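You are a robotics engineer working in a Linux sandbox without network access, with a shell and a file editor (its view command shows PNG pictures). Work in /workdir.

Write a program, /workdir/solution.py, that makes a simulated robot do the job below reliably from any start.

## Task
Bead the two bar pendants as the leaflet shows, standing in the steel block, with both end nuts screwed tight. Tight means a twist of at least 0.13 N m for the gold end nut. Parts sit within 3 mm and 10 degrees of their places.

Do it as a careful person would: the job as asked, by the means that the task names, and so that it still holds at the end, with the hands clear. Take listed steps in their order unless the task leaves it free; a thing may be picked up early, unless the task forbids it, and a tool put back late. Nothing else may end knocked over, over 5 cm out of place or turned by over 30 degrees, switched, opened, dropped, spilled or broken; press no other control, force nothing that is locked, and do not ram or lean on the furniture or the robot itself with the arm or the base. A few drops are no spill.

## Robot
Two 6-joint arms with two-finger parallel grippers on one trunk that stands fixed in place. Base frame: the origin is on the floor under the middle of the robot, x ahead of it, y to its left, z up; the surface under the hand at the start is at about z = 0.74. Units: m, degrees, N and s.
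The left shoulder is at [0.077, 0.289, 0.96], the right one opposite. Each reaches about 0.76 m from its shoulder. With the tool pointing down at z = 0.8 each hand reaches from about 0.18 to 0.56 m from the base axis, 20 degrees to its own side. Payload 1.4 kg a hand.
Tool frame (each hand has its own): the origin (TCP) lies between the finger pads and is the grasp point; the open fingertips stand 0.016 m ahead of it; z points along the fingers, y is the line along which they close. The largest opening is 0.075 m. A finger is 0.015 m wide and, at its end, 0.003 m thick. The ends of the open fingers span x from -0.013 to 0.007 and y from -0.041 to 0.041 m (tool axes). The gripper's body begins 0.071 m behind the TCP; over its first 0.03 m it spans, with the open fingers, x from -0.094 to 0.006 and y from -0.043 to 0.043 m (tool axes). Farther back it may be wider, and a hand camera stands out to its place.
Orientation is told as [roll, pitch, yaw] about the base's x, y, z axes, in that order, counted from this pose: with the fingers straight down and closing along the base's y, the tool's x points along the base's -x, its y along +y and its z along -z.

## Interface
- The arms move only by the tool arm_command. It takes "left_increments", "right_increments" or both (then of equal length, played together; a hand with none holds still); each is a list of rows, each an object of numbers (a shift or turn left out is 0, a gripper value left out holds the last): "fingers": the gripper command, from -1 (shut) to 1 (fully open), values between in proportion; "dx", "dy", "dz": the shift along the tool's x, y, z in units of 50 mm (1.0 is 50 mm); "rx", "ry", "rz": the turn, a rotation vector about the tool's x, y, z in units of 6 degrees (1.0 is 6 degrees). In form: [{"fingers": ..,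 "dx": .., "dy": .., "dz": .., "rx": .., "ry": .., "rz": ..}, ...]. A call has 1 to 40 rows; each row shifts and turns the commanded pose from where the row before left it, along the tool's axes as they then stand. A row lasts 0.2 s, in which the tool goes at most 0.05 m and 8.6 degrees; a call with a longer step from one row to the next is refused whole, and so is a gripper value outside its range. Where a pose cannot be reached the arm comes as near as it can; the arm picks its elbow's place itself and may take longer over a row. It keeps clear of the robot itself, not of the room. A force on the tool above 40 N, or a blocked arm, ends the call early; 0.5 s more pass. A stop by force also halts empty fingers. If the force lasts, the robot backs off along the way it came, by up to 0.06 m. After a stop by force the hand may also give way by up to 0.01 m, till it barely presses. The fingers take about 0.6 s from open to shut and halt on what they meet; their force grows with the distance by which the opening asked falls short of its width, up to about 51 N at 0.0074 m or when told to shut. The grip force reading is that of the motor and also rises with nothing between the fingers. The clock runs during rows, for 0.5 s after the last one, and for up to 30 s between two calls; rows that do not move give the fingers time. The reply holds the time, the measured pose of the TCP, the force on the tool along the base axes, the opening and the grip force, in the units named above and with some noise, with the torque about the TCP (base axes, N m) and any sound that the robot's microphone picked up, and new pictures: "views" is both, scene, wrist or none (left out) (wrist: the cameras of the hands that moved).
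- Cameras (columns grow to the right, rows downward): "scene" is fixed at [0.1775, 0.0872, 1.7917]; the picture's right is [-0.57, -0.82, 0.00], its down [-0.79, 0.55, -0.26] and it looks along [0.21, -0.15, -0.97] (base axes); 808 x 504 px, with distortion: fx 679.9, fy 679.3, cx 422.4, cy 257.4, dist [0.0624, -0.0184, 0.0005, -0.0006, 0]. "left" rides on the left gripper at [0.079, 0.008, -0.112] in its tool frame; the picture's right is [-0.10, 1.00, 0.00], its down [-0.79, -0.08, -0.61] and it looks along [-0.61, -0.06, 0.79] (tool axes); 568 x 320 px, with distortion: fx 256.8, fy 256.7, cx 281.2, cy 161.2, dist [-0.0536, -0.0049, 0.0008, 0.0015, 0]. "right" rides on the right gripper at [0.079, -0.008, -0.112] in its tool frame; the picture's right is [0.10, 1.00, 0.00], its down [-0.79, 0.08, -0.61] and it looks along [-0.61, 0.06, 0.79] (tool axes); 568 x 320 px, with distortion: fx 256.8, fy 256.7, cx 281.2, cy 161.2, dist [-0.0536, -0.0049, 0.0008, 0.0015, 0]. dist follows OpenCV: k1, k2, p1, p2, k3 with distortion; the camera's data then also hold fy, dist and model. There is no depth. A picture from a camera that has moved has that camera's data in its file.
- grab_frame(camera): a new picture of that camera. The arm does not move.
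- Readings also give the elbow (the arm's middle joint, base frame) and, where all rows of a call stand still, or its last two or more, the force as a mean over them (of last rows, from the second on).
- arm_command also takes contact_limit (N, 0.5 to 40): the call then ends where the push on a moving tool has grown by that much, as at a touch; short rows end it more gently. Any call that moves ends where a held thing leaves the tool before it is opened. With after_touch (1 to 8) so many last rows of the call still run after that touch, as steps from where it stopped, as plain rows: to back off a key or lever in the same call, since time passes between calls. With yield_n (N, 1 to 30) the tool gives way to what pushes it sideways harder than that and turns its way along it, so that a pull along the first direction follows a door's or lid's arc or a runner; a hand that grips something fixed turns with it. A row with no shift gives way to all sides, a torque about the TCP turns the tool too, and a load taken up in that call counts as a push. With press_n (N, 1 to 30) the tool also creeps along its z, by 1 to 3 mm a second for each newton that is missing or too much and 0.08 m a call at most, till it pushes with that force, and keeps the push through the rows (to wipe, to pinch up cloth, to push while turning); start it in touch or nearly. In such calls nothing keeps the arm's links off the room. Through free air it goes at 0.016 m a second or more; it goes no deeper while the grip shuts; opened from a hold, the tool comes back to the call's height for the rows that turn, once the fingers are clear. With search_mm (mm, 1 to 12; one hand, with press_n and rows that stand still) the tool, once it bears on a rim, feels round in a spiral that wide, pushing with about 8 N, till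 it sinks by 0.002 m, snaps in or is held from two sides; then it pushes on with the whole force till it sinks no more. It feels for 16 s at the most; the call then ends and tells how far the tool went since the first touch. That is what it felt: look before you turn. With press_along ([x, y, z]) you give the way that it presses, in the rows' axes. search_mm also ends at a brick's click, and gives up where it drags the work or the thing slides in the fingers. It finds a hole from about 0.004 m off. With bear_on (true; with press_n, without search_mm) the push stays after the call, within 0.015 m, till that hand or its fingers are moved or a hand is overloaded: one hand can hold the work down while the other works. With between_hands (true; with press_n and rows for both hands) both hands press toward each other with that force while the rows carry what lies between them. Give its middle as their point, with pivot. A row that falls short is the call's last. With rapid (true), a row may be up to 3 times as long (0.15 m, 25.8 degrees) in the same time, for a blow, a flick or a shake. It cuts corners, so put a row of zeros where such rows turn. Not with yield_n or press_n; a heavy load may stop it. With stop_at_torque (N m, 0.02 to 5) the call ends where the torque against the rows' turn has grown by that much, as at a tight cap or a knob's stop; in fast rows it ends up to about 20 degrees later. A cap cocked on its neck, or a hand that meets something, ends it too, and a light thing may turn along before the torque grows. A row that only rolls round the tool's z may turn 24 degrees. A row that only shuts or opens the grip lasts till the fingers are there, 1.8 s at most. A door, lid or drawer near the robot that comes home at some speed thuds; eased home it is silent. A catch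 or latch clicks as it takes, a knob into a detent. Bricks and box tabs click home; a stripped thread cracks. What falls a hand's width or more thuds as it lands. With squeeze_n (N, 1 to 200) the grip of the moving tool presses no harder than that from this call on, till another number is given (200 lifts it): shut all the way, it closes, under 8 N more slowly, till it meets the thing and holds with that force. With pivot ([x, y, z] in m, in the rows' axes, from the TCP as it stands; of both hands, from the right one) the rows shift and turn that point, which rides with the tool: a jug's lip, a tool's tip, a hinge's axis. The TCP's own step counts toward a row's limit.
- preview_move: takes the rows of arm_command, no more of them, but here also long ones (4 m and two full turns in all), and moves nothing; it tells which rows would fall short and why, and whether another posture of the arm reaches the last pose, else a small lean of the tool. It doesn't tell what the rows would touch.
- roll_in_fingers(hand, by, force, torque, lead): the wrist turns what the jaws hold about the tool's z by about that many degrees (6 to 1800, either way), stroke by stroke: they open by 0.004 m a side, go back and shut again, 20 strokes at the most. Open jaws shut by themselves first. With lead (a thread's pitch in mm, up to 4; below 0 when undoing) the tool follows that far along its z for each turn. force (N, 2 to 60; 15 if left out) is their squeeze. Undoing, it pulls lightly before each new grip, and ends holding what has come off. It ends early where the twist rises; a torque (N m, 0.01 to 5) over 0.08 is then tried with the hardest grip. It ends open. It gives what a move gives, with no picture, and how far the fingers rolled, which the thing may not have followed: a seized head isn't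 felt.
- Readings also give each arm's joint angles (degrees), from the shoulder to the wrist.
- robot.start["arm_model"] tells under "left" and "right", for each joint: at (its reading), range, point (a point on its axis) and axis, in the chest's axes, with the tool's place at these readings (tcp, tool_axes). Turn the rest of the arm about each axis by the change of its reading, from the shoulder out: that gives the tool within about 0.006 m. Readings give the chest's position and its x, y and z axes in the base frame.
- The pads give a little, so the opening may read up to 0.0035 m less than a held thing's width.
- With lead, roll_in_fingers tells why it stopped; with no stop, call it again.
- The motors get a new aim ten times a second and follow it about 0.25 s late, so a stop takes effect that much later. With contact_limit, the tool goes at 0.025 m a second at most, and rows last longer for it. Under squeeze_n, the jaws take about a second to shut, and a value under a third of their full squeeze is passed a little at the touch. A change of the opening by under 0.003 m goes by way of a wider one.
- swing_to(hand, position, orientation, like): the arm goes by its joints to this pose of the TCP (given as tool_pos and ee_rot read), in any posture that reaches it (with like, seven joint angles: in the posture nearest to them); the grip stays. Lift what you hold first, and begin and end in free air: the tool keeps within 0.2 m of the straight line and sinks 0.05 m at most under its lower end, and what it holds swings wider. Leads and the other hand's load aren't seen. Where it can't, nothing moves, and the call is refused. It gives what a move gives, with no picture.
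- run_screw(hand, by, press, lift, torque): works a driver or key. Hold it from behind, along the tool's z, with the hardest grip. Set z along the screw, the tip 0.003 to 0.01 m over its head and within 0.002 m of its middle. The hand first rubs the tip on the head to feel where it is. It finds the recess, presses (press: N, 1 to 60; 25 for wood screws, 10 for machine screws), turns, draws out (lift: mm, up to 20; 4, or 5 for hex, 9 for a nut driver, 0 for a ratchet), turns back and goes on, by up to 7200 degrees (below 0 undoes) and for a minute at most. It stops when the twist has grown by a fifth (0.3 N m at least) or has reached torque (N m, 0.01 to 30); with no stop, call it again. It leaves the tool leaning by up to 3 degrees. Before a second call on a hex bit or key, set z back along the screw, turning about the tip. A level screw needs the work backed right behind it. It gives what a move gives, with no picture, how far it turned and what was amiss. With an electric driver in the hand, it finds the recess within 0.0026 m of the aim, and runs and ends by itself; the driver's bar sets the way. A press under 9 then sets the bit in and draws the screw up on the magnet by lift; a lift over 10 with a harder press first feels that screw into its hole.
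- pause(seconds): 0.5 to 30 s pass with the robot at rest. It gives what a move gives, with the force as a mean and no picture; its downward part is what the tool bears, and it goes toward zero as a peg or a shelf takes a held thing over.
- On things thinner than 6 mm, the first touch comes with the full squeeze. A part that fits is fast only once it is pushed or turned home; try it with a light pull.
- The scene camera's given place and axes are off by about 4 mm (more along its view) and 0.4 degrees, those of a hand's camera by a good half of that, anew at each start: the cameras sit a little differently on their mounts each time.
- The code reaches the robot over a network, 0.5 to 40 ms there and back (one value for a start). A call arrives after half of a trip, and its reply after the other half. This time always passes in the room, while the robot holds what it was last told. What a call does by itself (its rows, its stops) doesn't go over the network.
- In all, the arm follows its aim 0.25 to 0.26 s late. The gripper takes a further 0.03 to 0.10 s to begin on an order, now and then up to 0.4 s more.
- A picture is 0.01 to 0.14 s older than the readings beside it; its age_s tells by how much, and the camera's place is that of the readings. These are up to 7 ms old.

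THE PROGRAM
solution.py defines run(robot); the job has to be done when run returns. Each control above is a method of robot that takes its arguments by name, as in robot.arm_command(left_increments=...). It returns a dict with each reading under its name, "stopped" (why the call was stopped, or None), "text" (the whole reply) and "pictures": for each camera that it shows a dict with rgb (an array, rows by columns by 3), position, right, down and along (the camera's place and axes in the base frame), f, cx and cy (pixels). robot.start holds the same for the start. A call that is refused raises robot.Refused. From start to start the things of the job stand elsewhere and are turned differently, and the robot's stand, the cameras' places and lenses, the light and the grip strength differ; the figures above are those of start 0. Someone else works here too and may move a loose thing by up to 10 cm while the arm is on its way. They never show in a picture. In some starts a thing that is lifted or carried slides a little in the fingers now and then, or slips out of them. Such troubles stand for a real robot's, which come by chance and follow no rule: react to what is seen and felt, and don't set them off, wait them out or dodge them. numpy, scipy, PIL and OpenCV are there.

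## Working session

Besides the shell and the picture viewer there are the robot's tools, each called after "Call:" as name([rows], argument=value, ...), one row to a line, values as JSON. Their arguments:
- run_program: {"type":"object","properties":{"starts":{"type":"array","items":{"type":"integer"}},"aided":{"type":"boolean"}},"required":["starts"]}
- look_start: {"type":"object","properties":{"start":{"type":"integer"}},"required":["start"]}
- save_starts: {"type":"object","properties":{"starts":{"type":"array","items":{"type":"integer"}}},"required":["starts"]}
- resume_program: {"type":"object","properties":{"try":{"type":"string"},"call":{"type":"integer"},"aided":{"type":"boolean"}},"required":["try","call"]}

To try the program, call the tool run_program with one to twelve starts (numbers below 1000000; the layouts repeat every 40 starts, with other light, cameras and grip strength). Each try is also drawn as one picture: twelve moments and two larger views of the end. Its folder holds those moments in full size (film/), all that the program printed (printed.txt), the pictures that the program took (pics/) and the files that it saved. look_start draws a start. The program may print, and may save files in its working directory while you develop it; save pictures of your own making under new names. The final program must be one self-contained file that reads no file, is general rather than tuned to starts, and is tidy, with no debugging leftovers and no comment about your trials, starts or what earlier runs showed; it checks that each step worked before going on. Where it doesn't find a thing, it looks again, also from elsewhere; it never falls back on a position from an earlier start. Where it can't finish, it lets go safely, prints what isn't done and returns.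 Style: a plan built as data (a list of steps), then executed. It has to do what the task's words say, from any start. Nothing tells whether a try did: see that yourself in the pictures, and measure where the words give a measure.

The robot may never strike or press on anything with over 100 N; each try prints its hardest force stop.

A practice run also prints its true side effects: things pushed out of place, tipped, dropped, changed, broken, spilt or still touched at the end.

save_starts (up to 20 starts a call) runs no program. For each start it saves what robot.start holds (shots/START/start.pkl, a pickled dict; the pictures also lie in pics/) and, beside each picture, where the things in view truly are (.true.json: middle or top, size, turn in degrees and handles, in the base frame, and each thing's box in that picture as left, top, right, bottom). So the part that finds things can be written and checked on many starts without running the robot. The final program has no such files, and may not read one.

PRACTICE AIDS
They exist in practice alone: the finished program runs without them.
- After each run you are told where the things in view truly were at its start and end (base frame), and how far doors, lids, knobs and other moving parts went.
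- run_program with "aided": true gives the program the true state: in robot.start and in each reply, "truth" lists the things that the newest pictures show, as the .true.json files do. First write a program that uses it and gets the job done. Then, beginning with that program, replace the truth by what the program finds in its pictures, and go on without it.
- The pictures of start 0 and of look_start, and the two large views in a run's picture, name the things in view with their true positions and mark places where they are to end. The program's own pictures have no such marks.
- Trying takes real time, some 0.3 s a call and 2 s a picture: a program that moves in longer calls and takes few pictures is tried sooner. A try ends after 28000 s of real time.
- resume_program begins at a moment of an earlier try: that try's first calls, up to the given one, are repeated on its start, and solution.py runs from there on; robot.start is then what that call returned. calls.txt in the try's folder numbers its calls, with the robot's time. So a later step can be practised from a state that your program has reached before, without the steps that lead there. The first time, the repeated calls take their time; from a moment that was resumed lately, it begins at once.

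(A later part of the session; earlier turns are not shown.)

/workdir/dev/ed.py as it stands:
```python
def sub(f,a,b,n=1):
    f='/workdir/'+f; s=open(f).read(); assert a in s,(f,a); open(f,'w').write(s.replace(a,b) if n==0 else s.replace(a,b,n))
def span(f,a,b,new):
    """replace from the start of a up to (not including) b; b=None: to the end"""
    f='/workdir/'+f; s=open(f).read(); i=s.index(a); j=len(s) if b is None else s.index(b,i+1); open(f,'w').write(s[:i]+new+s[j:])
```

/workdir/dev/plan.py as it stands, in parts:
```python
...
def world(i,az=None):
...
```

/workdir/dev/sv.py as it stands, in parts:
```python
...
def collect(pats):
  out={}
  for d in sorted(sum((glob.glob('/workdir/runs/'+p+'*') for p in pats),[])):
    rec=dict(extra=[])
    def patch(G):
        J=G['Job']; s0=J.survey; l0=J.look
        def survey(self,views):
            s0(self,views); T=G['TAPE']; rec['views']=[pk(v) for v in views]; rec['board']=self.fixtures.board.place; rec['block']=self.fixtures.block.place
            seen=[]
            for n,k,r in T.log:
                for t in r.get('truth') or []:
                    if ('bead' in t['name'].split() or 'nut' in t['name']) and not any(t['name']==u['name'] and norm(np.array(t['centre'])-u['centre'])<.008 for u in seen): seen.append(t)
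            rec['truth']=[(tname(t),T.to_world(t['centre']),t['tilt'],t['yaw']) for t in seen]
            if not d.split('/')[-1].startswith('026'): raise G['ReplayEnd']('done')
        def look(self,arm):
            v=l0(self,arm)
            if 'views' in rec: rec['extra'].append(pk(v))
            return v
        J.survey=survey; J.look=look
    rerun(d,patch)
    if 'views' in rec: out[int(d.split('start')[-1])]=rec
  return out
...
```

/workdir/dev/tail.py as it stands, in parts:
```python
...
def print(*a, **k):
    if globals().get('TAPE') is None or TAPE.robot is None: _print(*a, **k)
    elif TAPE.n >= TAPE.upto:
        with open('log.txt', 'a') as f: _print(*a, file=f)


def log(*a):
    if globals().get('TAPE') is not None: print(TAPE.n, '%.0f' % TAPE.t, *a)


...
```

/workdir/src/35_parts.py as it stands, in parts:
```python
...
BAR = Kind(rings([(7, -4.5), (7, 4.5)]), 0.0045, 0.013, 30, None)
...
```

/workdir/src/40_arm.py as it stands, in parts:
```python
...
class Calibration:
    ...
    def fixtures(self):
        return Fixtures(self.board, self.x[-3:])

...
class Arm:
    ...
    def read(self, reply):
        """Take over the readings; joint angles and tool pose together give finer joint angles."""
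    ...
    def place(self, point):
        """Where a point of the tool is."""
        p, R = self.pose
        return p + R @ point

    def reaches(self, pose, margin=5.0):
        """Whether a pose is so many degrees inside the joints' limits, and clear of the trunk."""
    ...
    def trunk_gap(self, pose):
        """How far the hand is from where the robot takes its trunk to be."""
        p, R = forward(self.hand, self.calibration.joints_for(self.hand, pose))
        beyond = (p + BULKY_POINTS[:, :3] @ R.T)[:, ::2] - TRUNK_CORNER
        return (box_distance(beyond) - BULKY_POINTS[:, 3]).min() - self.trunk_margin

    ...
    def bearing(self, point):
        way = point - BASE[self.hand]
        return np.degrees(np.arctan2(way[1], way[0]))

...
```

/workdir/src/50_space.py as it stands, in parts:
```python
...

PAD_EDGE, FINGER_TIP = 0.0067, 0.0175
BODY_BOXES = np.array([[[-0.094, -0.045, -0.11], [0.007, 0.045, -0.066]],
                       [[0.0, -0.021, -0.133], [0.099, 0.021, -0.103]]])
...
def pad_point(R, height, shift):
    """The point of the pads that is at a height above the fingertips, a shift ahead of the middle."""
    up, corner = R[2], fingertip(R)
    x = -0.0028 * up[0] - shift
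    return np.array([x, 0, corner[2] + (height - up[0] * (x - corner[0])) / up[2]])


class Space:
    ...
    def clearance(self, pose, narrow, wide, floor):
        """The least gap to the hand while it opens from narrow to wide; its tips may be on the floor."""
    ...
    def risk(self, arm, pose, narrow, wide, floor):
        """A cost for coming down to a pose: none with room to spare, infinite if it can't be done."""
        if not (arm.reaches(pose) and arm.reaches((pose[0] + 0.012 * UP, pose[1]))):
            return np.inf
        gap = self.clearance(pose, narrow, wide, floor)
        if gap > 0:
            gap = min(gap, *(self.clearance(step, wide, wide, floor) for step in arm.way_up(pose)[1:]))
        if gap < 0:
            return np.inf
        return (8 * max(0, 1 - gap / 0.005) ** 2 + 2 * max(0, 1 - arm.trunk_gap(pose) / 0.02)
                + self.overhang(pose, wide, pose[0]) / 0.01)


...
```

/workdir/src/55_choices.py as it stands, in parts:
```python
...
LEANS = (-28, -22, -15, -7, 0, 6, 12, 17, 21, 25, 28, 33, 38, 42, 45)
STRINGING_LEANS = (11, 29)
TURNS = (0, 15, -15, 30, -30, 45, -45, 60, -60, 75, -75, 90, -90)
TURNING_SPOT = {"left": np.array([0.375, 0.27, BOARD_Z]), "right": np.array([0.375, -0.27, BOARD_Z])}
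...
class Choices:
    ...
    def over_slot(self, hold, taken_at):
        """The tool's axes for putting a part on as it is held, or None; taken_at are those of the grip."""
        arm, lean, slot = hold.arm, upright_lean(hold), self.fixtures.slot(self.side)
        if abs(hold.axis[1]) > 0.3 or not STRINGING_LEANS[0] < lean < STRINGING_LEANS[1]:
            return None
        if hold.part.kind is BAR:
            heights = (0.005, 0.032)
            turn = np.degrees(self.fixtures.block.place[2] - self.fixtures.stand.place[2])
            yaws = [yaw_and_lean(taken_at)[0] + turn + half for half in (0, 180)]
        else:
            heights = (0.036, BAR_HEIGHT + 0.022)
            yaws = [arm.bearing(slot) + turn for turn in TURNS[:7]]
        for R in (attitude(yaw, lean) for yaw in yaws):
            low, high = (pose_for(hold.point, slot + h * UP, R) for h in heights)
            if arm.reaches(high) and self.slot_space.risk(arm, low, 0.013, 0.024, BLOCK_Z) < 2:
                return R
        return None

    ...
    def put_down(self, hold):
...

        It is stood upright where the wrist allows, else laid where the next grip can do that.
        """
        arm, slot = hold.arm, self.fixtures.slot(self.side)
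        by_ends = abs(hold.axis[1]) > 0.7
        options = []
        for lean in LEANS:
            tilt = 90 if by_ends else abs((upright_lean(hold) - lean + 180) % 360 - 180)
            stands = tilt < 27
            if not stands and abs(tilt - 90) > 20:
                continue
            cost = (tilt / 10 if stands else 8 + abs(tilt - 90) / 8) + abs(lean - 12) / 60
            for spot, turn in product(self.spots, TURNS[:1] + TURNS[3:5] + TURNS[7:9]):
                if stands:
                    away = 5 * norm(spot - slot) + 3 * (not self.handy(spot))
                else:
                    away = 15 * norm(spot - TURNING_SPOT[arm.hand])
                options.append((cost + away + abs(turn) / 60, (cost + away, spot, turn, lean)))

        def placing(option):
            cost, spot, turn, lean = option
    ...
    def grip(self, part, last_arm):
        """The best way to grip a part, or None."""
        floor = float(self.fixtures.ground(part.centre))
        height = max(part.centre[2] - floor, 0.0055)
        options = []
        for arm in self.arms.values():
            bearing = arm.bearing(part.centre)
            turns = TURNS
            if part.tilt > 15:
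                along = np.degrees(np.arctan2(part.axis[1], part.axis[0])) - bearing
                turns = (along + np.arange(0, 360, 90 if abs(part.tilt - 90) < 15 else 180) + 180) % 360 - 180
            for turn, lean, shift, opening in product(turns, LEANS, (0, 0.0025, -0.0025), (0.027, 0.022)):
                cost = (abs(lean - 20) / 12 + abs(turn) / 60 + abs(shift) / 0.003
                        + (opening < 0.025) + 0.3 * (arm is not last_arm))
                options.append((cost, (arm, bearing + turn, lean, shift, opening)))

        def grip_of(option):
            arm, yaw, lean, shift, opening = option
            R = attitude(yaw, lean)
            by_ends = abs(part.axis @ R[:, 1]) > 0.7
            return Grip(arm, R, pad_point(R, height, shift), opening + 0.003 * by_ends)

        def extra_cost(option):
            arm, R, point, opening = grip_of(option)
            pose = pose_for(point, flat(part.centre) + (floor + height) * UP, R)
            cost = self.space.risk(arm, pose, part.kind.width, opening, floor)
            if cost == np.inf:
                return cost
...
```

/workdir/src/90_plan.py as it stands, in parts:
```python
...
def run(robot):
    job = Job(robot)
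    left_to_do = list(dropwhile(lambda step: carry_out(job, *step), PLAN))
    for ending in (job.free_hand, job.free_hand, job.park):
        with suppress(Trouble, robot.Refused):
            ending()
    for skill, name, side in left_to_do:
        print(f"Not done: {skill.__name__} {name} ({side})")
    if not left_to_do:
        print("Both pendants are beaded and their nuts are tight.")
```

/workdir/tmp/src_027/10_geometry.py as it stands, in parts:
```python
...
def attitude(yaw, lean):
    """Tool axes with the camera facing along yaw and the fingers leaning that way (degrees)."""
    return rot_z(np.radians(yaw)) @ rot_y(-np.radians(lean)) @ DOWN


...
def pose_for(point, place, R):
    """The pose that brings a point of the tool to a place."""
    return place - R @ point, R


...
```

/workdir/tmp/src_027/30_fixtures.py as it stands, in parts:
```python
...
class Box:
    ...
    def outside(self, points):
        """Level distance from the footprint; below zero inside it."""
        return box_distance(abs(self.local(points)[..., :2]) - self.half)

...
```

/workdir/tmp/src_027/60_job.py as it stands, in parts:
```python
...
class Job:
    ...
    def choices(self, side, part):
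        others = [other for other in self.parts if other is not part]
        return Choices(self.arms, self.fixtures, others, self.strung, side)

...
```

```bash
cd /workdir && cat > tmp/t5.py <<'E'
exec(open('/workdir/dev/plan.py').read().split("if __name__")[0])
job=world(37); part=[p for p in job.parts if p.name=='blue' and p.centre[0]<.3][0]
ch=job.choices('right',part); print(part.centre, job.fixtures.board.outside(part.centre))
for arm in job.arms.values():
  for lean in (-28,-22,-15,-7,0,12):
    s=''
    for turn in sorted(TURNS):
        R=attitude(arm.bearing(part.centre)+turn,lean); best=-9
        for shift in (0,.0025,-.0025):
            pose=pose_for(pad_point(R,.006,shift),part.centre,R)
            best=max(best,ch.space.clearance(pose,.0137,.022,.74))
        s+=' %5.1f%s'%(best*1e3,' ' if arm.reaches(pose) else 'T' if arm.trunk_gap(pose)<.005 else 'J')
    print(arm.hand[0],'%3d'%lean,s)
E
python3 tmp/t5.py
```

```text
[ 0.26 -0.01  0.75] 0.009999999999999995
l -28   -2.0T  -2.7T  -2.7T  -3.3T  -5.0   -5.8J  -7.6J -15.4J  -4.4  -15.4  -15.4   -4.4   -4.4 
l -22   -2.0T  -3.8T  -3.9T  -3.9T  -5.0   -5.0   -5.0   -5.0   -3.7   -4.2   -4.2   -3.2   -4.4 
l -15   -1.9T  -3.7T  -4.6T  -4.5   -4.3   -5.0   -4.6   -4.1   -4.1   -1.9   -1.9   -2.2   -4.1 
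l  -7   -1.4T  -3.5T  -4.3T  -4.4   -4.4   -5.2   -4.9   -3.7   -3.2   -1.5   -0.5   -2.5   -3.2 
l   0   -1.4T  -3.2T  -4.5T  -4.7   -4.4   -5.3   -5.2   -4.1   -2.5   -1.7T   0.5T  -2.5   -2.7 
l  12   -1.2T  -2.8T  -4.1T  -4.5   -4.1   -4.4   -4.0   -2.6T  -2.3T   0.6T   1.4T  -0.4T  -2.5T
r -28  -15.4   -7.6  -15.4   -3.8   -4.4   -5.2J  -5.8J  -5.8J  -5.1   -3.4   -2.7T  -2.7T  -2.2T
r -22   -4.6   -3.2   -4.2   -3.2   -3.5   -5.0   -5.0   -5.0   -5.0   -3.9   -3.9T  -3.9T  -2.2T
r -15   -4.1   -2.5   -1.9   -1.9   -3.8   -4.1   -4.5   -5.0   -4.4   -4.4   -4.6T  -3.8T  -2.1T
r  -7   -3.2   -2.7   -0.5   -1.2   -3.2   -3.5   -4.8   -5.2   -4.5   -4.3   -4.4T  -3.6T  -1.7T
r   0   -2.9   -2.5    0.4T  -1.3T  -2.5   -3.9   -5.1   -5.3   -4.5   -4.7   -4.5T  -3.4T  -1.7T
r  12   -2.5T  -0.7T   1.2T   0.9T  -2.1T  -2.5T  -3.9   -4.4   -4.1   -4.5   -4.2T  -2.8T  -1.5T
```

```bash
cd /workdir && cat > tmp/ed1.py <<'E'
exec(open('/workdir/dev/ed.py').read())
span('src/55_choices.py','''            turns = TURNS
''','''        def grip_of''','''            if part.tilt > 15:
                along = np.degrees(np.arctan2(part.axis[1], part.axis[0]))
                yaws = along + np.arange(0, 360, 90 if abs(part.tilt - 90) < 15 else 180)
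            else:
                yaws = np.degrees(self.fixtures.board.place[2]) + np.arange(0, 360, 15)
            turns = [turn for turn in (yaws - bearing + 180) % 360 - 180 if abs(turn) < 115]
            for turn, lean, shift, opening in product(turns, LEANS, PAD_SHIFTS, (0.027, 0.022)):
                cost = (abs(lean - 20) / 12 + abs(turn) / 60 + PAD_SHIFTS[shift]
                        + (opening < 0.025) + 0.3 * (arm is not last_arm))
                options.append((cost, (arm, bearing + turn, lean, shift, opening)))

''')
sub('src/55_choices.py','TURNS = (0, 15, -15, 30, -30, 45, -45, 60, -60, 75, -75, 90, -90)','PAD_SHIFTS = {0: 0, 0.0025: 0.8, -0.0025: 0.8, -0.004: 5}')
sub('src/55_choices.py','for turn in TURNS[:7]]','for turn in (0, 15, -15, 30, -30, 45, -45)]')
sub('src/55_choices.py','product(self.spots, TURNS[:1] + TURNS[3:5] + TURNS[7:9])','product(self.spots, (0, 30, -30, 60, -60))')
sub('src/55_choices.py','''            stands = tilt < 27
            if not stands and abs(tilt - 90) > 20:
                continue
            cost = (tilt / 10 if stands else 8 + abs(tilt - 90) / 8) + abs(lean - 12) / 60
''','''            stands = tilt < 27 and hold.part.kind is not BAR
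            cost = abs(lean - 12) / 60 + (tilt / 10 if stands else 8 + abs(tilt - 90) / 8 + 20 * (abs(tilt - 90) > 20))
''')
sub('src/50_space.py','''        if gap > 0:
            gap = min(''','''        if gap > -BRUSH:
            gap = min(''')
sub('src/50_space.py','if gap < 0:','if gap <= -BRUSH:')
sub('src/50_space.py','''return (8 * max(0, 1 - gap / 0.005) ** 2 + 2''','''return (8 * max(0, 1 - gap / 0.005) ** 2 + 10 * (gap < 0) + 2''')
sub('src/50_space.py','PAD_EDGE, FINGER_TIP = 0.0067, 0.0175','PAD_EDGE, FINGER_TIP = 0.0067, 0.0175\nBRUSH = 0.002')
E
python3 tmp/ed1.py; (python3 dev/plan.py 37 16 2 > tmp/o0.txt 2>&1 & python3 dev/plan.py 13 25 0 > tmp/o1.txt 2>&1; wait); cat tmp/o0.txt tmp/o1.txt; python3 dev/build.py
```

```text
37 Tr24/15 nu129:r21>-15(93),r45>-28(17),r21 Tr24/15 36s
16 re:r-7>-7,r21 bl:r25 bl:r-0>-0,l17 wh:l25 bl:l-0>-0,l21 nu:r25 Tr24/15 nu90:r21e>12(90),r38>-28(24),r21 Tr24/15 52s
2 re:l-15>-15,l21 ye:l-7>-7,l21 wh:l25 bl:l-7>-7,l21 nu:l12 Tl24/15 Tr24/15 55s
13 bl:l45>45,r21 bl:l21>21,r21 ye:l21>21,r21 bl:l33>33,r21 Tr24/15 Tr24/15 92s
25 wh:r28 bl:l25 bl:l25 Tl24/15 nu90:r21e>12(90),r38>-28(24),r21 Tr24/15 22s
0 wh:r28 Tl19/27 Tr19/27 1s
```

Call:
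run_program(starts=[121,122,124,125,127,131,133,134,136,140,145,157], aided=true)

```text
start 121: the program ran to its end; ended at 756 s after 358 calls; force stops 0; side effects: none; picture: runs/028_start121/film.png
truly, at the start (base frame, m): gold pendant bar middle [0.525, -0.22, 0.79], turned -90.0 degrees; red bead middle [0.618, -0.09, 0.746], turned -127.0 degrees; white bead middle [0.395, -0.113, 0.756], turned -168.0 degrees; black bead middle [0.315, 0.095, 0.746], turned -108.0 degrees; white bead middle [0.507, 0.14, 0.756], turned 167.0 degrees; gold pendant bar middle [0.525, -0.28, 0.79], turned -90.0 degrees; green bead middle [0.548, 0.046, 0.756], turned -146.0 degrees; blue bead middle [0.54, 0.336, 0.746], turned 81.0 degrees; yellow bead middle [0.393, 0.002, 0.756], turned -8.0 degrees; blue bead middle [0.32, 0.158, 0.746], turned 32.0 degrees; gold end nut middle [0.557, -0.146, 0.758], turned 104.0 degrees; gold end nut middle [0.558, -0.32, 0.758], turned 8.0 degrees; purple bead middle [0.42, 0.172, 0.756], turned -90.0 degrees; pink bead middle [0.475, 0.22, 0.756], turned -90.0 degrees; steel beading block middle [0.485, -0.05, 0.763], turned -90.0 degrees; grey beading board middle [0.475, -0.05, 0.752], turned -90.0 degrees
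truly, at the end (base frame, m): gold pendant bar middle [0.484, -0.015, 0.802], turned -90.0 degrees; red bead middle [0.484, -0.015, 0.791], turned -108.0 degrees; white bead middle [0.395, -0.113, 0.756], turned -168.0 degrees; black bead middle [0.315, 0.095, 0.746], turned -108.0 degrees; white bead middle [0.507, 0.14, 0.756], turned 167.0 degrees; gold pendant bar middle [0.485, -0.085, 0.802], turned -90.0 degrees; green bead middle [0.485, -0.085, 0.791], turned -156.0 degrees; blue bead middle [0.54, 0.336, 0.746], turned 81.0 degrees; yellow bead middle [0.393, 0.002, 0.756], turned -8.0 degrees; blue bead middle [0.32, 0.158, 0.746], turned 32.0 degrees; gold end nut middle [0.557, -0.146, 0.758], turned 104.0 degrees; gold end nut middle [0.558, -0.32, 0.758], turned 8.0 degrees; purple bead middle [0.42, 0.172, 0.756], turned -90.0 degrees; pink bead middle [0.475, 0.22, 0.756], turned -90.0 degrees
calls 358 pictures 108

start 122: the program ran to its end; ended at 667 s after 239 calls; force stops 0; side effects: none; picture: runs/028_start122/film.png
truly, at the start (base frame, m): gold pendant bar middle [0.425, -0.17, 0.79], turned -90.0 degrees; red bead middle [0.222, 0.21, 0.746], turned 48.0 degrees; white bead middle [0.465, 0.211, 0.756], turned 78.0 degrees; black bead middle [0.48, 0.259, 0.756], turned -34.0 degrees; white bead middle [0.535, -0.05, 0.746], turned 58.0 degrees; gold pendant bar middle [0.425, -0.23, 0.79], turned -90.0 degrees; green bead middle [0.41, 0.3, 0.756], turned 91.0 degrees; blue bead middle [0.224, 0.008, 0.746], turned 118.0 degrees; yellow bead middle [0.22, 0.109, 0.746], turned -153.0 degrees; blue bead middle [0.506, 0.09, 0.746], turned 83.0 degrees; gold end nut middle [0.377, -0.091, 0.758],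 turned -172.0 degrees; gold end nut middle [0.387, -0.307, 0.758], turned 113.0 degrees; purple bead middle [0.32, 0.222, 0.756], turned -90.0 degrees; pink bead middle [0.375, 0.27, 0.756], turned -90.0 degrees; steel beading block middle [0.385, 0.0, 0.763], turned -90.0 degrees; grey beading board middle [0.375, 0.0, 0.752], turned -90.0 degrees
truly, at the end (base frame, m): gold pendant bar middle [0.385, 0.035, 0.802], turned -90.0 degrees; red bead middle [0.384, 0.035, 0.791], turned 25.0 degrees; white bead middle [0.465, 0.211, 0.756], turned 78.0 degrees; black bead middle [0.48, 0.259, 0.756], turned -34.0 degrees; white bead middle [0.535, -0.05, 0.746], turned 58.0 degrees; gold pendant bar middle [0.385, -0.035, 0.802], turned -90.0 degrees; green bead middle [0.385, -0.036, 0.791], turned 44.0 degrees; blue bead middle [0.224, 0.008, 0.746], turned 118.0 degrees; yellow bead middle [0.22, 0.109, 0.746], turned -153.0 degrees; blue bead middle [0.506, 0.09, 0.746], turned 83.0 degrees; gold end nut middle [0.377, -0.091, 0.758], turned -172.0 degrees; gold end nut middle [0.387, -0.307, 0.758], turned 113.0 degrees; pink bead middle [0.375, 0.27, 0.756], turned -90.0 degrees; purple bead middle [0.32, 0.222, 0.756], turned -90.0 degrees; yellow polishing cloth middle [0.54, 0.527, 0.757]; teal display cloth middle [0.555, -0.535, 0.766]
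calls 239 pictures 106

start 124: the program ran to its end; ended at 633 s after 251 calls; force stops 0; side effects: none; picture: runs/028_start124/film.png
truly, at the start (base frame, m): gold pendant bar middle [0.425, -0.22, 0.79], turned -90.0 degrees; red bead middle [0.427, 0.338, 0.746], turned 95.0 degrees; white bead middle [0.449, -0.022, 0.756], turned 78.0 degrees; black bead middle [0.519, 0.067, 0.746], turned -164.0 degrees; white bead middle [0.218, 0.091, 0.746], turned -100.0 degrees; gold pendant bar middle [0.425, -0.28, 0.79], turned -90.0 degrees; green bead middle [0.289, 0.008, 0.756], turned -96.0 degrees; blue bead middle [0.222, 0.054, 0.746], turned -15.0 degrees; yellow bead middle [0.45, -0.189, 0.756], turned 47.0 degrees; blue bead middle [0.422, 0.126, 0.756], turned 100.0 degrees; gold end nut middle [0.364, -0.142, 0.758], turned 106.0 degrees; gold end nut middle [0.373, -0.347, 0.758], turned 90.0 degrees; purple bead middle [0.32, 0.172, 0.756], turned -90.0 degrees; steel beading block middle [0.385, -0.05, 0.763], turned -90.0 degrees; grey beading board middle [0.375, -0.05, 0.752], turned -90.0 degrees; pink bead middle [0.375, 0.22, 0.756], turned -90.0 degrees
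truly, at the end (base frame, m): gold pendant bar middle [0.385, -0.015, 0.802], turned -90.0 degrees; red bead middle [0.384, -0.015, 0.791], turned 36.0 degrees; white bead middle [0.449, -0.022, 0.756], turned 78.0 degrees; black bead middle [0.519, 0.067, 0.746], turned -164.0 degrees; white bead middle [0.396, 0.066, 0.756], turned -104.0 degrees; gold pendant bar middle [0.384, -0.085, 0.802], turned -90.0 degrees; green bead middle [0.384, -0.085, 0.791], turned -98.0 degrees; blue bead middle [0.222, 0.054, 0.746], turned -15.0 degrees; yellow bead middle [0.45, -0.189, 0.756], turned 47.0 degrees; blue bead middle [0.422, 0.126, 0.756], turned 100.0 degrees; gold end nut middle [0.364, -0.142, 0.758], turned 106.0 degrees; gold end nut middle [0.373, -0.347, 0.758], turned 90.0 degrees; pink bead middle [0.375, 0.22, 0.756], turned -90.0 degrees; purple bead middle [0.32, 0.172, 0.756], turned -90.0 degrees; yellow polishing cloth middle [0.54, 0.477, 0.757]; teal display cloth middle [0.555, -0.585, 0.766]
calls 251 pictures 101

start 125: the program ran to its end; ended at 842 s after 364 calls; force stops 0; side effects: none; picture: runs/028_start125/film.png
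truly, at the start (base frame, m): gold pendant bar middle [0.475, -0.27, 0.79], turned -90.0 degrees; red bead middle [0.515, 0.26, 0.746], turned 50.0 degrees; white bead middle [0.277, 0.162, 0.746], turned 167.0 degrees; black bead middle [0.411, 0.205, 0.756], turned -88.0 degrees; white bead middle [0.342, -0.045, 0.756], turned -129.0 degrees; gold pendant bar middle [0.475, -0.33, 0.79], turned -90.0 degrees; green bead middle [0.415, 0.288, 0.746], turned 60.0 degrees; blue bead middle [0.374, -0.007, 0.756], turned -105.0 degrees; yellow bead middle [0.328, -0.136, 0.756], turned -99.0 degrees; blue bead middle [0.505, -0.139, 0.756], turned 150.0 degrees; gold end nut middle [0.411, -0.234, 0.758], turned -104.0 degrees; gold end nut middle [0.552, -0.386, 0.748], turned -160.0 degrees; steel beading block middle [0.435, -0.1, 0.763], turned -90.0 degrees; grey beading board middle [0.425, -0.1, 0.752], turned -90.0 degrees; purple bead middle [0.37, 0.122, 0.756], turned -90.0 degrees; pink bead middle [0.425, 0.17, 0.756], turned -90.0 degrees
truly, at the end (base frame, m): white bead middle [0.277, 0.162, 0.746], turned 167.0 degrees; black bead middle [0.411, 0.205, 0.756], turned -88.0 degrees; white bead middle [0.342, -0.045, 0.756], turned -129.0 degrees; gold pendant bar middle [0.434, -0.135, 0.802], turned -90.0 degrees; green bead middle [0.435, -0.135, 0.791], turned -4.0 degrees; blue bead middle [0.374, -0.007, 0.756], turned -105.0 degrees; yellow bead middle [0.328, -0.136, 0.756], turned -99.0 degrees; blue bead middle [0.505, -0.139, 0.756], turned 150.0 degrees; gold end nut middle [0.411, -0.234, 0.758], turned -104.0 degrees; gold end nut middle [0.552, -0.386, 0.748], turned -160.0 degrees; pink bead middle [0.425, 0.17, 0.756], turned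 -90.0 degrees; purple bead middle [0.37, 0.122, 0.756], turned -90.0 degrees; yellow polishing cloth middle [0.59, 0.427, 0.757]; grey beading board middle [0.425, -0.1, 0.752], turned -90.0 degrees; steel beading block middle [0.435, -0.1, 0.763], turned -90.0 degrees
calls 364 pictures 123

start 127: the program ran to its end; ended at 586 s after 229 calls; force stops 0; side effects: none; picture: runs/028_start127/film.png
truly, at the start (base frame, m): gold pendant bar middle [0.425, -0.27, 0.79], turned -90.0 degrees; red bead middle [0.444, -0.213, 0.756], turned -80.0 degrees; white bead middle [0.388, 0.08, 0.756], turned -134.0 degrees; black bead middle [0.452, -0.04, 0.756], turned -94.0 degrees; white bead middle [0.366, 0.248, 0.746], turned -107.0 degrees; gold pendant bar middle [0.425, -0.33, 0.79], turned -90.0 degrees; green bead middle [0.433, -0.008, 0.756], turned -165.0 degrees; blue bead middle [0.239, 0.04, 0.747], turned 67.0 degrees; yellow bead middle [0.517, 0.183, 0.746], turned -148.0 degrees; blue bead middle [0.463, 0.172, 0.756], turned -4.0 degrees; gold end nut middle [0.355, -0.21, 0.758], turned 138.0 degrees; gold end nut middle [0.402, -0.397, 0.758], turned -131.0 degrees; purple bead middle [0.32, 0.122, 0.756], turned -90.0 degrees; pink bead middle [0.375, 0.17, 0.756], turned -90.0 degrees; steel beading block middle [0.385, -0.1, 0.763], turned -90.0 degrees; grey beading board middle [0.375, -0.1, 0.752], turned -90.0 degrees
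truly, at the end (base frame, m): gold pendant bar middle [0.385, -0.066, 0.802], turned -90.0 degrees; red bead middle [0.385, -0.065, 0.791], turned -48.0 degrees; white bead middle [0.388, 0.08, 0.756], turned -134.0 degrees; black bead middle [0.452, -0.04, 0.756], turned -94.0 degrees; white bead middle [0.366, 0.248, 0.746], turned -107.0 degrees; gold pendant bar middle [0.385, -0.135, 0.802], turned -90.0 degrees; green bead middle [0.384, -0.136, 0.791], turned -150.0 degrees; blue bead middle [0.239, 0.04, 0.747], turned 67.0 degrees; yellow bead middle [0.517, 0.183, 0.746], turned -148.0 degrees; blue bead middle [0.463, 0.172, 0.756], turned -4.0 degrees; gold end nut middle [0.355, -0.21, 0.758], turned 138.0 degrees; gold end nut middle [0.402, -0.397, 0.758], turned -131.0 degrees; pink bead middle [0.375, 0.17, 0.756], turned -90.0 degrees; purple bead middle [0.32, 0.122, 0.756], turned -90.0 degrees; yellow polishing cloth middle [0.54, 0.427, 0.757]; steel beading block middle [0.385, -0.1, 0.763], turned -90.0 degrees
calls 229 pictures 94

start 131: the program ran to its end; ended at 564 s after 215 calls; force stops 0; side effects: none; picture: runs/028_start131/film.png
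truly, at the start (base frame, m): gold pendant bar middle [0.475, -0.27, 0.79], turned -90.0 degrees; red bead middle [0.275, -0.03, 0.746], turned -136.0 degrees; white bead middle [0.508, 0.075, 0.756], turned 131.0 degrees; black bead middle [0.366, -0.095, 0.756], turned 32.0 degrees; white bead middle [0.512, 0.022, 0.756], turned 73.0 degrees; gold pendant bar middle [0.475, -0.33, 0.79], turned -90.0 degrees; green bead middle [0.523, 0.139, 0.756], turned -61.0 degrees; blue bead middle [0.346, -0.034, 0.756], turned -125.0 degrees; yellow bead middle [0.489, -0.109, 0.756], turned 88.0 degrees; blue bead middle [0.488, 0.267, 0.746], turned 139.0 degrees; gold end nut middle [0.41, -0.21, 0.758], turned 90.0 degrees; gold end nut middle [0.413, -0.43, 0.747], turned 146.0 degrees; steel beading block middle [0.435, -0.1, 0.763], turned -90.0 degrees; grey beading board middle [0.425, -0.1, 0.752], turned -90.0 degrees; purple bead middle [0.37, 0.122, 0.756], turned -90.0 degrees; pink bead middle [0.425, 0.17, 0.756], turned -90.0 degrees
truly, at the end (base frame, m): gold pendant bar middle [0.435, -0.065, 0.802], turned -90.0 degrees; red bead middle [0.435, -0.066, 0.791], turned -161.0 degrees; white bead middle [0.508, 0.075, 0.756], turned 131.0 degrees; black bead middle [0.366, -0.095, 0.756], turned 32.0 degrees; white bead middle [0.512, 0.022, 0.756], turned 73.0 degrees; gold pendant bar middle [0.434, -0.135, 0.802], turned -90.0 degrees; green bead middle [0.523, 0.139, 0.756], turned -61.0 degrees; yellow bead middle [0.489, -0.109, 0.756], turned 88.0 degrees; blue bead middle [0.488, 0.267, 0.746], turned 139.0 degrees; gold end nut middle [0.41, -0.21, 0.758], turned 90.0 degrees; gold end nut middle [0.413, -0.43, 0.747], turned 146.0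 degrees; pink bead middle [0.425, 0.17, 0.756], turned -90.0 degrees; purple bead middle [0.37, 0.122, 0.756], turned -90.0 degrees; yellow polishing cloth middle [0.59, 0.427, 0.757]; grey beading board middle [0.425, -0.1, 0.752], turned -90.0 degrees; steel beading block middle [0.435, -0.1, 0.763], turned -90.0 degrees
calls 215 pictures 89

start 133: the program ran to its end; ended at 1504 s after 719 calls; force stops 0; side effects: none; picture: runs/028_start133/film.png
truly, at the start (base frame, m): gold pendant bar middle [0.525, -0.32, 0.79], turned -90.0 degrees; red bead middle [0.415, -0.185, 0.756], turned -107.0 degrees; white bead middle [0.384, -0.221, 0.756], turned -48.0 degrees; black bead middle [0.532, 0.225, 0.746], turned -159.0 degrees; white bead middle [0.413, -0.144, 0.756], turned -93.0 degrees; gold pendant bar middle [0.525, -0.38, 0.79], turned -90.0 degrees; green bead middle [0.341, -0.07, 0.746], turned -95.0 degrees; blue bead middle [0.621, 0.05, 0.746], turned -63.0 degrees; yellow bead middle [0.461, 0.208, 0.746], turned 163.0 degrees; blue bead middle [0.694, 0.075, 0.746], turned -44.0 degrees; gold end nut middle [0.423, -0.288, 0.758], turned 165.0 degrees; gold end nut middle [0.51, -0.458, 0.758], turned -41.0 degrees; purple bead middle [0.42, 0.072, 0.756], turned -90.0 degrees; pink bead middle [0.475, 0.12, 0.756], turned -90.0 degrees; steel beading block middle [0.485, -0.15, 0.763], turned -90.0 degrees; grey beading board middle [0.475, -0.15, 0.752], turned -90.0 degrees
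truly, at the end (base frame, m): gold pendant bar middle [0.485, -0.116, 0.802], turned -90.0 degrees; red bead middle [0.484, -0.116, 0.791], turned -97.0 degrees; white bead middle [0.499, -0.109, 0.782], turned -32.0 degrees; black bead middle [0.484, -0.115, 0.814], turned 176.0 degrees; white bead middle [0.484, -0.115, 0.803], turned -97.0 degrees; gold pendant bar middle [0.484, -0.185, 0.802], turned -90.0 degrees; green bead middle [0.484, -0.185, 0.791], turned -125.0 degrees; blue bead middle [0.484, -0.185, 0.803], turned -94.0 degrees; yellow bead middle [0.485, -0.185, 0.814], turned 124.0 degrees; gold end nut middle [0.423, -0.288, 0.758], turned 165.0 degrees; gold end nut middle [0.51, -0.458, 0.758], turned -41.0 degrees; grey beading board middle [0.475, -0.15, 0.752], turned -90.0 degrees; steel beading block middle [0.485, -0.15, 0.763], turned -90.0 degrees; pink bead middle [0.475, 0.12, 0.756], turned -90.0 degrees; purple bead middle [0.42, 0.072, 0.756], turned -90.0 degrees
calls 719 pictures 192

start 134: the program ran to its end; ended at 839 s after 337 calls; force stops 0; side effects: none; picture: runs/028_start134/film.png
truly, at the start (base frame, m): gold pendant bar middle [0.425, -0.17, 0.79], turned -90.0 degrees; red bead middle [0.477, 0.173, 0.756], turned -163.0 degrees; white bead middle [0.348, 0.343, 0.747], turned -178.0 degrees; black bead middle [0.299, 0.267, 0.756], turned 38.0 degrees; white bead middle [0.475, 0.125, 0.756], turned -61.0 degrees; gold pendant bar middle [0.425, -0.23, 0.79], turned -90.0 degrees; green bead middle [0.439, 0.361, 0.746], turned 71.0 degrees; blue bead middle [0.223, 0.145, 0.746], turned 4.0 degrees; yellow bead middle [0.447, 0.089, 0.756], turned -34.0 degrees; blue bead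 middle [0.244, 0.048, 0.746], turned 51.0 degrees; gold end nut middle [0.475, -0.111, 0.758], turned 6.0 degrees; gold end nut middle [0.512, -0.22, 0.748], turned 58.0 degrees; steel beading block middle [0.385, 0.0, 0.763], turned -90.0 degrees; grey beading board middle [0.375, 0.0, 0.752], turned -90.0 degrees; purple bead middle [0.32, 0.222, 0.756], turned -90.0 degrees; pink bead middle [0.375, 0.27, 0.756], turned -90.0 degrees
truly, at the end (base frame, m): gold pendant bar middle [0.385, 0.035, 0.802], turned -90.0 degrees; red bead middle [0.385, 0.035, 0.791], turned 176.0 degrees; white bead middle [0.385, 0.035, 0.803], turned -49.0 degrees; black bead middle [0.385, 0.035, 0.814], turned 28.0 degrees; white bead middle [0.453, 0.189, 0.756], turned -62.0 degrees; gold pendant bar middle [0.385, -0.035, 0.802], turned -90.0 degrees; green bead middle [0.384, -0.035, 0.791], turned 11.0 degrees; blue bead middle [0.396, -0.114, 0.756], turned 2.0 degrees; yellow bead middle [0.385, -0.035, 0.814], turned -47.0 degrees; blue bead middle [0.385, -0.036, 0.803], turned -4.0 degrees; gold end nut middle [0.475, -0.111, 0.758], turned 6.0 degrees; gold end nut middle [0.512, -0.22, 0.748], turned 58.0 degrees; pink bead middle [0.375, 0.27, 0.756], turned -90.0 degrees; purple bead middle [0.32, 0.222, 0.756], turned -90.0 degrees; yellow polishing cloth middle [0.54, 0.527, 0.757]; teal display cloth middle [0.555, -0.535, 0.766]
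calls 337 pictures 125

start 136: the program ran to its end; ended at 537 s after 157 calls; force stops 0; side effects: none; picture: runs/028_start136/film.png
truly, at the start (base frame, m): gold pendant bar middle [0.375, -0.27, 0.79], turned -90.0 degrees; red bead middle [0.192, -0.049, 0.746], turned -145.0 degrees; white bead middle [0.243, -0.034, 0.756], turned 63.0 degrees; black bead middle [0.184, 0.148, 0.746], turned 86.0 degrees; white bead middle [0.278, -0.239, 0.756], turned -13.0 degrees; gold pendant bar middle [0.375, -0.33, 0.79], turned -90.0 degrees; green bead middle [0.411, 0.084, 0.756], turned 6.0 degrees; blue bead middle [0.498, 0.012, 0.746], turned -95.0 degrees; yellow bead middle [0.432, 0.05, 0.756], turned 2.0 degrees; blue bead middle [0.198, -0.189, 0.746], turned 81.0 degrees; gold end nut middle [0.346, -0.192, 0.758], turned -31.0 degrees; gold end nut middle [0.338, -0.418, 0.746], turned -180.0 degrees; purple bead middle [0.27, 0.122, 0.756], turned -90.0 degrees; pink bead middle [0.325, 0.17, 0.756], turned -90.0 degrees; steel beading block middle [0.335, -0.1, 0.763], turned -90.0 degrees; grey beading board middle [0.325, -0.1, 0.752], turned -90.0 degrees
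truly, at the end (base frame, m): gold pendant bar middle [0.335, -0.065, 0.802], turned -90.0 degrees; red bead middle [0.192, -0.049, 0.746], turned -145.0 degrees; white bead middle [0.243, -0.034, 0.756], turned 63.0 degrees; black bead middle [0.184, 0.148, 0.746], turned 86.0 degrees; white bead middle [0.278, -0.239, 0.756], turned -13.0 degrees; gold pendant bar middle [0.334, -0.136, 0.802], turned -90.0 degrees; green bead middle [0.411, 0.084, 0.756], turned 6.0 degrees; blue bead middle [0.498, 0.012, 0.746], turned -95.0 degrees; yellow bead middle [0.432, 0.05, 0.756], turned 2.0 degrees; blue bead middle [0.198, -0.189, 0.746], turned 81.0 degrees; gold end nut middle [0.346, -0.192, 0.758], turned -31.0 degrees; gold end nut middle [0.338, -0.418, 0.746], turned -180.0 degrees; yellow polishing cloth middle [0.49, 0.427, 0.757]; pink bead middle [0.325, 0.17, 0.756], turned -90.0 degrees; purple bead middle [0.27, 0.122, 0.756], turned -90.0 degrees; steel beading block middle [0.335, -0.1, 0.763], turned -90.0 degrees
calls 157 pictures 78

start 140: the program ran to its end; ended at 868 s after 275 calls; force stops 0; side effects: none; picture: runs/028_start140/film.png
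truly, at the start (base frame, m): gold pendant bar middle [0.425, -0.12, 0.79], turned -90.0 degrees; red bead middle [0.317, -0.023, 0.756], turned -1.0 degrees; white bead middle [0.542, 0.116, 0.747], turned 88.0 degrees; black bead middle [0.222, 0.281, 0.746], turned 127.0 degrees; white bead middle [0.276, 0.294, 0.756], turned 31.0 degrees; gold pendant bar middle [0.425, -0.18, 0.79], turned -90.0 degrees; green bead middle [0.467, 0.26, 0.756], turned -147.0 degrees; blue bead middle [0.342, -0.086, 0.756], turned 129.0 degrees; yellow bead middle [0.211, -0.109, 0.746], turned -108.0 degrees; blue bead middle [0.244, -0.046, 0.746], turned -12.0 degrees; gold end nut middle [0.484, -0.097, 0.758], turned -22.0 degrees; gold end nut middle [0.424, -0.28, 0.747], turned -10.0 degrees; purple bead middle [0.32, 0.272, 0.756], turned -90.0 degrees; pink bead middle [0.375, 0.32, 0.756], turned -90.0 degrees; steel beading block middle [0.385, 0.05, 0.763], turned -90.0 degrees; grey beading board middle [0.375, 0.05, 0.752], turned -90.0 degrees
truly, at the end (base frame, m): gold pendant bar middle [0.385, 0.085, 0.802], turned -90.0 degrees; red bead middle [0.384, 0.085, 0.791], turned 7.0 degrees; white bead middle [0.394, 0.248, 0.757], turned 80.0 degrees; white bead middle [0.313, 0.058, 0.756], turned 156.0 degrees; gold pendant bar middle [0.384, 0.015, 0.802], turned -90.0 degrees; green bead middle [0.385, 0.015, 0.791], turned 172.0 degrees; blue bead middle [0.342, -0.086, 0.756], turned 129.0 degrees; yellow bead middle [0.211, -0.109, 0.746], turned -108.0 degrees; blue bead middle [0.244, -0.046, 0.746], turned -12.0 degrees; gold end nut middle [0.484, -0.097, 0.758], turned -22.0 degrees; gold end nut middle [0.424, -0.28, 0.747], turned -10.0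 degrees; purple bead middle [0.32, 0.272, 0.756], turned -90.0 degrees; pink bead middle [0.375, 0.32, 0.756], turned -90.0 degrees; teal display cloth middle [0.555, -0.485, 0.766]; yellow polishing cloth middle [0.54, 0.577, 0.757]; steel beading block middle [0.385, 0.05, 0.763], turned -90.0 degrees
calls 275 pictures 128

start 145: the program ran to its end; ended at 804 s after 286 calls; force stops 0; side effects: none; picture: runs/028_start145/film.png
truly, at the start (base frame, m): gold pendant bar middle [0.475, -0.17, 0.79], turned -90.0 degrees; red bead middle [0.316, 0.185, 0.756], turned -174.0 degrees; white bead middle [0.598, -0.098, 0.746], turned -109.0 degrees; black bead middle [0.381, 0.01, 0.756], turned 103.0 degrees; white bead middle [0.593, 0.001, 0.746], turned 50.0 degrees; gold pendant bar middle [0.475, -0.23, 0.79], turned -90.0 degrees; green bead middle [0.418, 0.117, 0.756], turned 128.0 degrees; blue bead middle [0.571, 0.065, 0.746], turned 144.0 degrees; yellow bead middle [0.319, 0.063, 0.756], turned 42.0 degrees; blue bead middle [0.37, -0.028, 0.756], turned -74.0 degrees; gold end nut middle [0.47, -0.112, 0.758], turned -56.0 degrees; gold end nut middle [0.545, -0.291, 0.746], turned -73.0 degrees; steel beading block middle [0.435, 0.0, 0.763], turned -90.0 degrees; grey beading board middle [0.425, 0.0, 0.752], turned -90.0 degrees; purple bead middle [0.37, 0.222, 0.756], turned -90.0 degrees; pink bead middle [0.425, 0.27, 0.756], turned -90.0 degrees
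truly, at the end (base frame, m): gold pendant bar middle [0.435, 0.035, 0.802], turned -90.0 degrees; red bead middle [0.434, 0.035, 0.791], turned 164.0 degrees; white bead middle [0.598, -0.098, 0.746], turned -109.0 degrees; black bead middle [0.381, 0.01, 0.756], turned 103.0 degrees; white bead middle [0.497, 0.124, 0.757], turned 157.0 degrees; gold pendant bar middle [0.435, -0.036, 0.802], turned -90.0 degrees; green bead middle [0.435, -0.035, 0.791], turned 112.0 degrees; blue bead middle [0.571, 0.065, 0.746], turned 144.0 degrees; yellow bead middle [0.319, 0.063, 0.756], turned 42.0 degrees; blue bead middle [0.37, -0.028, 0.756], turned -74.0 degrees; gold end nut middle [0.47, -0.112, 0.758], turned -56.0 degrees; gold end nut middle [0.545, -0.291, 0.746], turned -73.0 degrees; purple bead middle [0.37, 0.222, 0.756], turned -90.0 degrees; pink bead middle [0.425, 0.27, 0.756], turned -90.0 degrees
calls 286 pictures 115

start 157: the program ran to its end; ended at 1605 s after 625 calls; force stops 1, the hardest at 40 N; side effects: none; picture: runs/028_start157/film.png
truly, at the start (base frame, m): gold pendant bar middle [0.425, -0.27, 0.79], turned -90.0 degrees; red bead middle [0.44, 0.187, 0.756], turned -115.0 degrees; white bead middle [0.527, -0.064, 0.746], turned -152.0 degrees; black bead middle [0.575, 0.129, 0.746], turned 29.0 degrees; white bead middle [0.471, 0.011, 0.756], turned -57.0 degrees; gold pendant bar middle [0.425, -0.33, 0.79], turned -90.0 degrees; green bead middle [0.239, -0.209, 0.746], turned 103.0 degrees; blue bead middle [0.453, -0.048, 0.756], turned -9.0 degrees; yellow bead middle [0.241, 0.224, 0.746], turned 166.0 degrees; blue bead middle [0.255, -0.008, 0.746], turned 92.0 degrees; gold end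 nut middle [0.327, -0.219, 0.758], turned 171.0 degrees; gold end nut middle [0.412, -0.431, 0.747], turned -147.0 degrees; purple bead middle [0.32, 0.122, 0.756], turned -90.0 degrees; pink bead middle [0.375, 0.17, 0.756], turned -90.0 degrees; steel beading block middle [0.385, -0.1, 0.763], turned -90.0 degrees; grey beading board middle [0.375, -0.1, 0.752], turned -90.0 degrees
truly, at the end (base frame, m): gold pendant bar middle [0.385, -0.065, 0.802], turned -93.0 degrees; red bead middle [0.385, -0.065, 0.791], turned -175.0 degrees; white bead middle [0.385, -0.065, 0.826], turned -171.0 degrees; black bead middle [0.385, -0.065, 0.814], turned -30.0 degrees; white bead middle [0.385, -0.065, 0.802], turned -38.0 degrees; gold pendant bar middle [0.385, -0.135, 0.802], turned -93.0 degrees; green bead middle [0.384, -0.135, 0.791], turned 40.0 degrees; blue bead middle [0.384, -0.135, 0.802], turned -5.0 degrees; yellow bead middle [0.385, -0.135, 0.814], turned 97.0 degrees; blue bead middle [0.384, -0.135, 0.826], turned 121.0 degrees; gold end nut middle [0.385, -0.065, 0.84], turned 165.0 degrees; gold end nut middle [0.385, -0.135, 0.84], turned 179.0 degrees; pink bead middle [0.375, 0.17, 0.756], turned -90.0 degrees; purple bead middle [0.32, 0.122, 0.756], turned -90.0 degrees; yellow polishing cloth middle [0.54, 0.427, 0.757]; steel beading block middle [0.385, -0.1, 0.763], turned -90.0 degrees
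calls 625 pictures 169
```

```bash
cd /workdir && cat > dev/sum.py <<'E'
"""sum.py RUN: troubles of each start"""
import sys,glob,re
for d in sorted(glob.glob('/workdir/runs/'+sys.argv[1]+'*'),key=lambda d:int(d.split('start')[-1])):
    L=open(d+'/log.txt').read().split('\n'); n=0; out=[]; nd=0
    for l in L:
        m=re.match(r'(\d+) (\d+) ',l)
        if m:
            n=m.group(1); t=m.group(2)
            if ' short ' in l: out.append(f'{n}:SHORT')
        elif l.startswith('Not done'): nd+=1
        elif l and not l.startswith('Both'): out.append(f'{n}:'+l.replace(' part','').replace('the ','')[:int(sys.argv[2]) if len(sys.argv)>2 else 70])
    o=[]
    for x in out:
        if o and o[-1].split(':',1)[1].rstrip('*')==x.split(':',1)[1]: o[-1]+='*'
        else: o.append(x)
    print(d.split('start')[-1],f't={t}','DONE' if any(l.startswith('Both') for l in L) else f'LEFT {nd}',' | '.join(o))
E
python3 dev/sum.py 028; grep -h -A6 "grip white" runs/028_start127/log.txt | head -30 | cut -c1-160
```

```text
121 t=746 LEFT 10 128:string green (right): green is not where it was seen | 202:string white (left): white is not where it was seen*****
122 t=657 LEFT 10 112:string white (left): white is not where it was seen*****
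124 t=622 LEFT 10 134:string white (left): white is not where it was seen*****
125 t=830 LEFT 10 117:string red (left): red did not go on | 223:string white (left): white is not where it was seen*****
127 t=576 LEFT 10 100:string white (left): white is not where it was seen*****
131 t=554 LEFT 11 83:string green (right): green is not where it was seen*****
133 t=1488 LEFT 6 139:string blue (right): blue is not where it was seen* | 310:!!!! stopped 311 stopped in row 28 (left hand): arm was blocked (forea | 311:SHORT | 311:string yellow (right): left arm was stopped on its way | 423:string yellow (right): yellow did not go on | 541:string white (left): white is not in its place | 571:string white (left): white is not where it was seen*** | 708:string white (left): white can't be seen closely
134 t=830 LEFT 6 217:string white (left): white is not where it was seen*****
136 t=526 LEFT 12 31:SHORT | 58:string red (left): red is not where it was seen*****
140 t=858 LEFT 10 100:string white (left): white is not where it was seen*****
145 t=791 LEFT 10 142:string white (left): white is not in its place | 169:string white (left): white is not where it was seen****
157 t=1596 DONE 91:string green (right): fingertips did not meet surface | 115:string green (right): green is not where it was seen | 132:SHORT | 132:string green (right): left arm was stopped on its way | 208:!!!! stopped 209 stopped in row 4 (left hand): force on tool passed it | 209:SHORT | 211:string blue (right): blue is not where it was seen*
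93 196 grip white [367.48 249.49 746.  ] left [-15.  21.] [ 1.    0.   13.07] True
95 204 look l True 168/211
95 204 sighted white [0.05 0.77 0.  ] 0.67 [367.54 250.26 746.  ]
95 204 colour white [ 0.03 -0.05  0.01] 4.2 (np.float64(4.2), 'white')
95 204 resting 2.38 2.16
96 207     line up [-13.1   -0.34] [ 0.1   0.44  0.39 -0.39 -0.31 -0.31]
97 208     line up [ 0.29 -0.58] [-0.09  0.04  0.03 -0.35  0.09  0.05]
--
116 254 grip white [366.48 250.99 746.  ] left [-15.  21.] [ 1.    0.   13.07] True
118 271 look l True 182/216
118 271 sighted white [ 0.58 -0.59  0.  ] 0.77 [367.07 250.4  746.  ]
118 271 colour white [ 0.03 -0.05 -0.02] 5.2 (np.float64(5.2), 'white')
118 271 resting 2.54 2.06
119 274     line up [-12.45  -0.54] [-0.22  0.28 -0.04 -0.46  0.25 -0.25]
120 275     line up [ 0.44 -0.5 ] [-0.2   0.12 -0.01 -0.34  0.1   0.15]
--
140 321 grip white [368.48 250.49 746.  ] left [-15.  21.] [ 1.    0.   13.07] True
142 339 look l True 181/207
142 339 sighted white [-1.33  0.04  0.  ] 0.7 [367.16 250.53 746.  ]
142 339 colour white [ 0.02 -0.05  0.04] 3.2 (np.float64(3.2), 'white')
142 339 resting 2.39 2.1
143 341     line up [-15.2    0.19] [-0.25  0.92  0.2  -0.57 -0.31 -0.41]
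144 342     line up [0.74 0.27] [ 0.01 -0.04 -0.05 -0.32 -0.02 -0.05]
--
167 413 grip white [367.94 250.45 746.  ] left [-15.  21.] [ 1.    0.   13.07] True
169 432 look l True 169/208
169 432 sighted white [ 0.27 -0.35  0.  ] 0.73 [368.21 250.1  746.  ]
169 432 colour white [ 0.02 -0.05 -0.01] 4.5 (np.float64(4.5), 'white')
169 432 resting 2.45 2.1
170 434     line up [-13.58   1.  ] [-0.06  0.58  0.34 -0.41 -0.32 -0.36]
```

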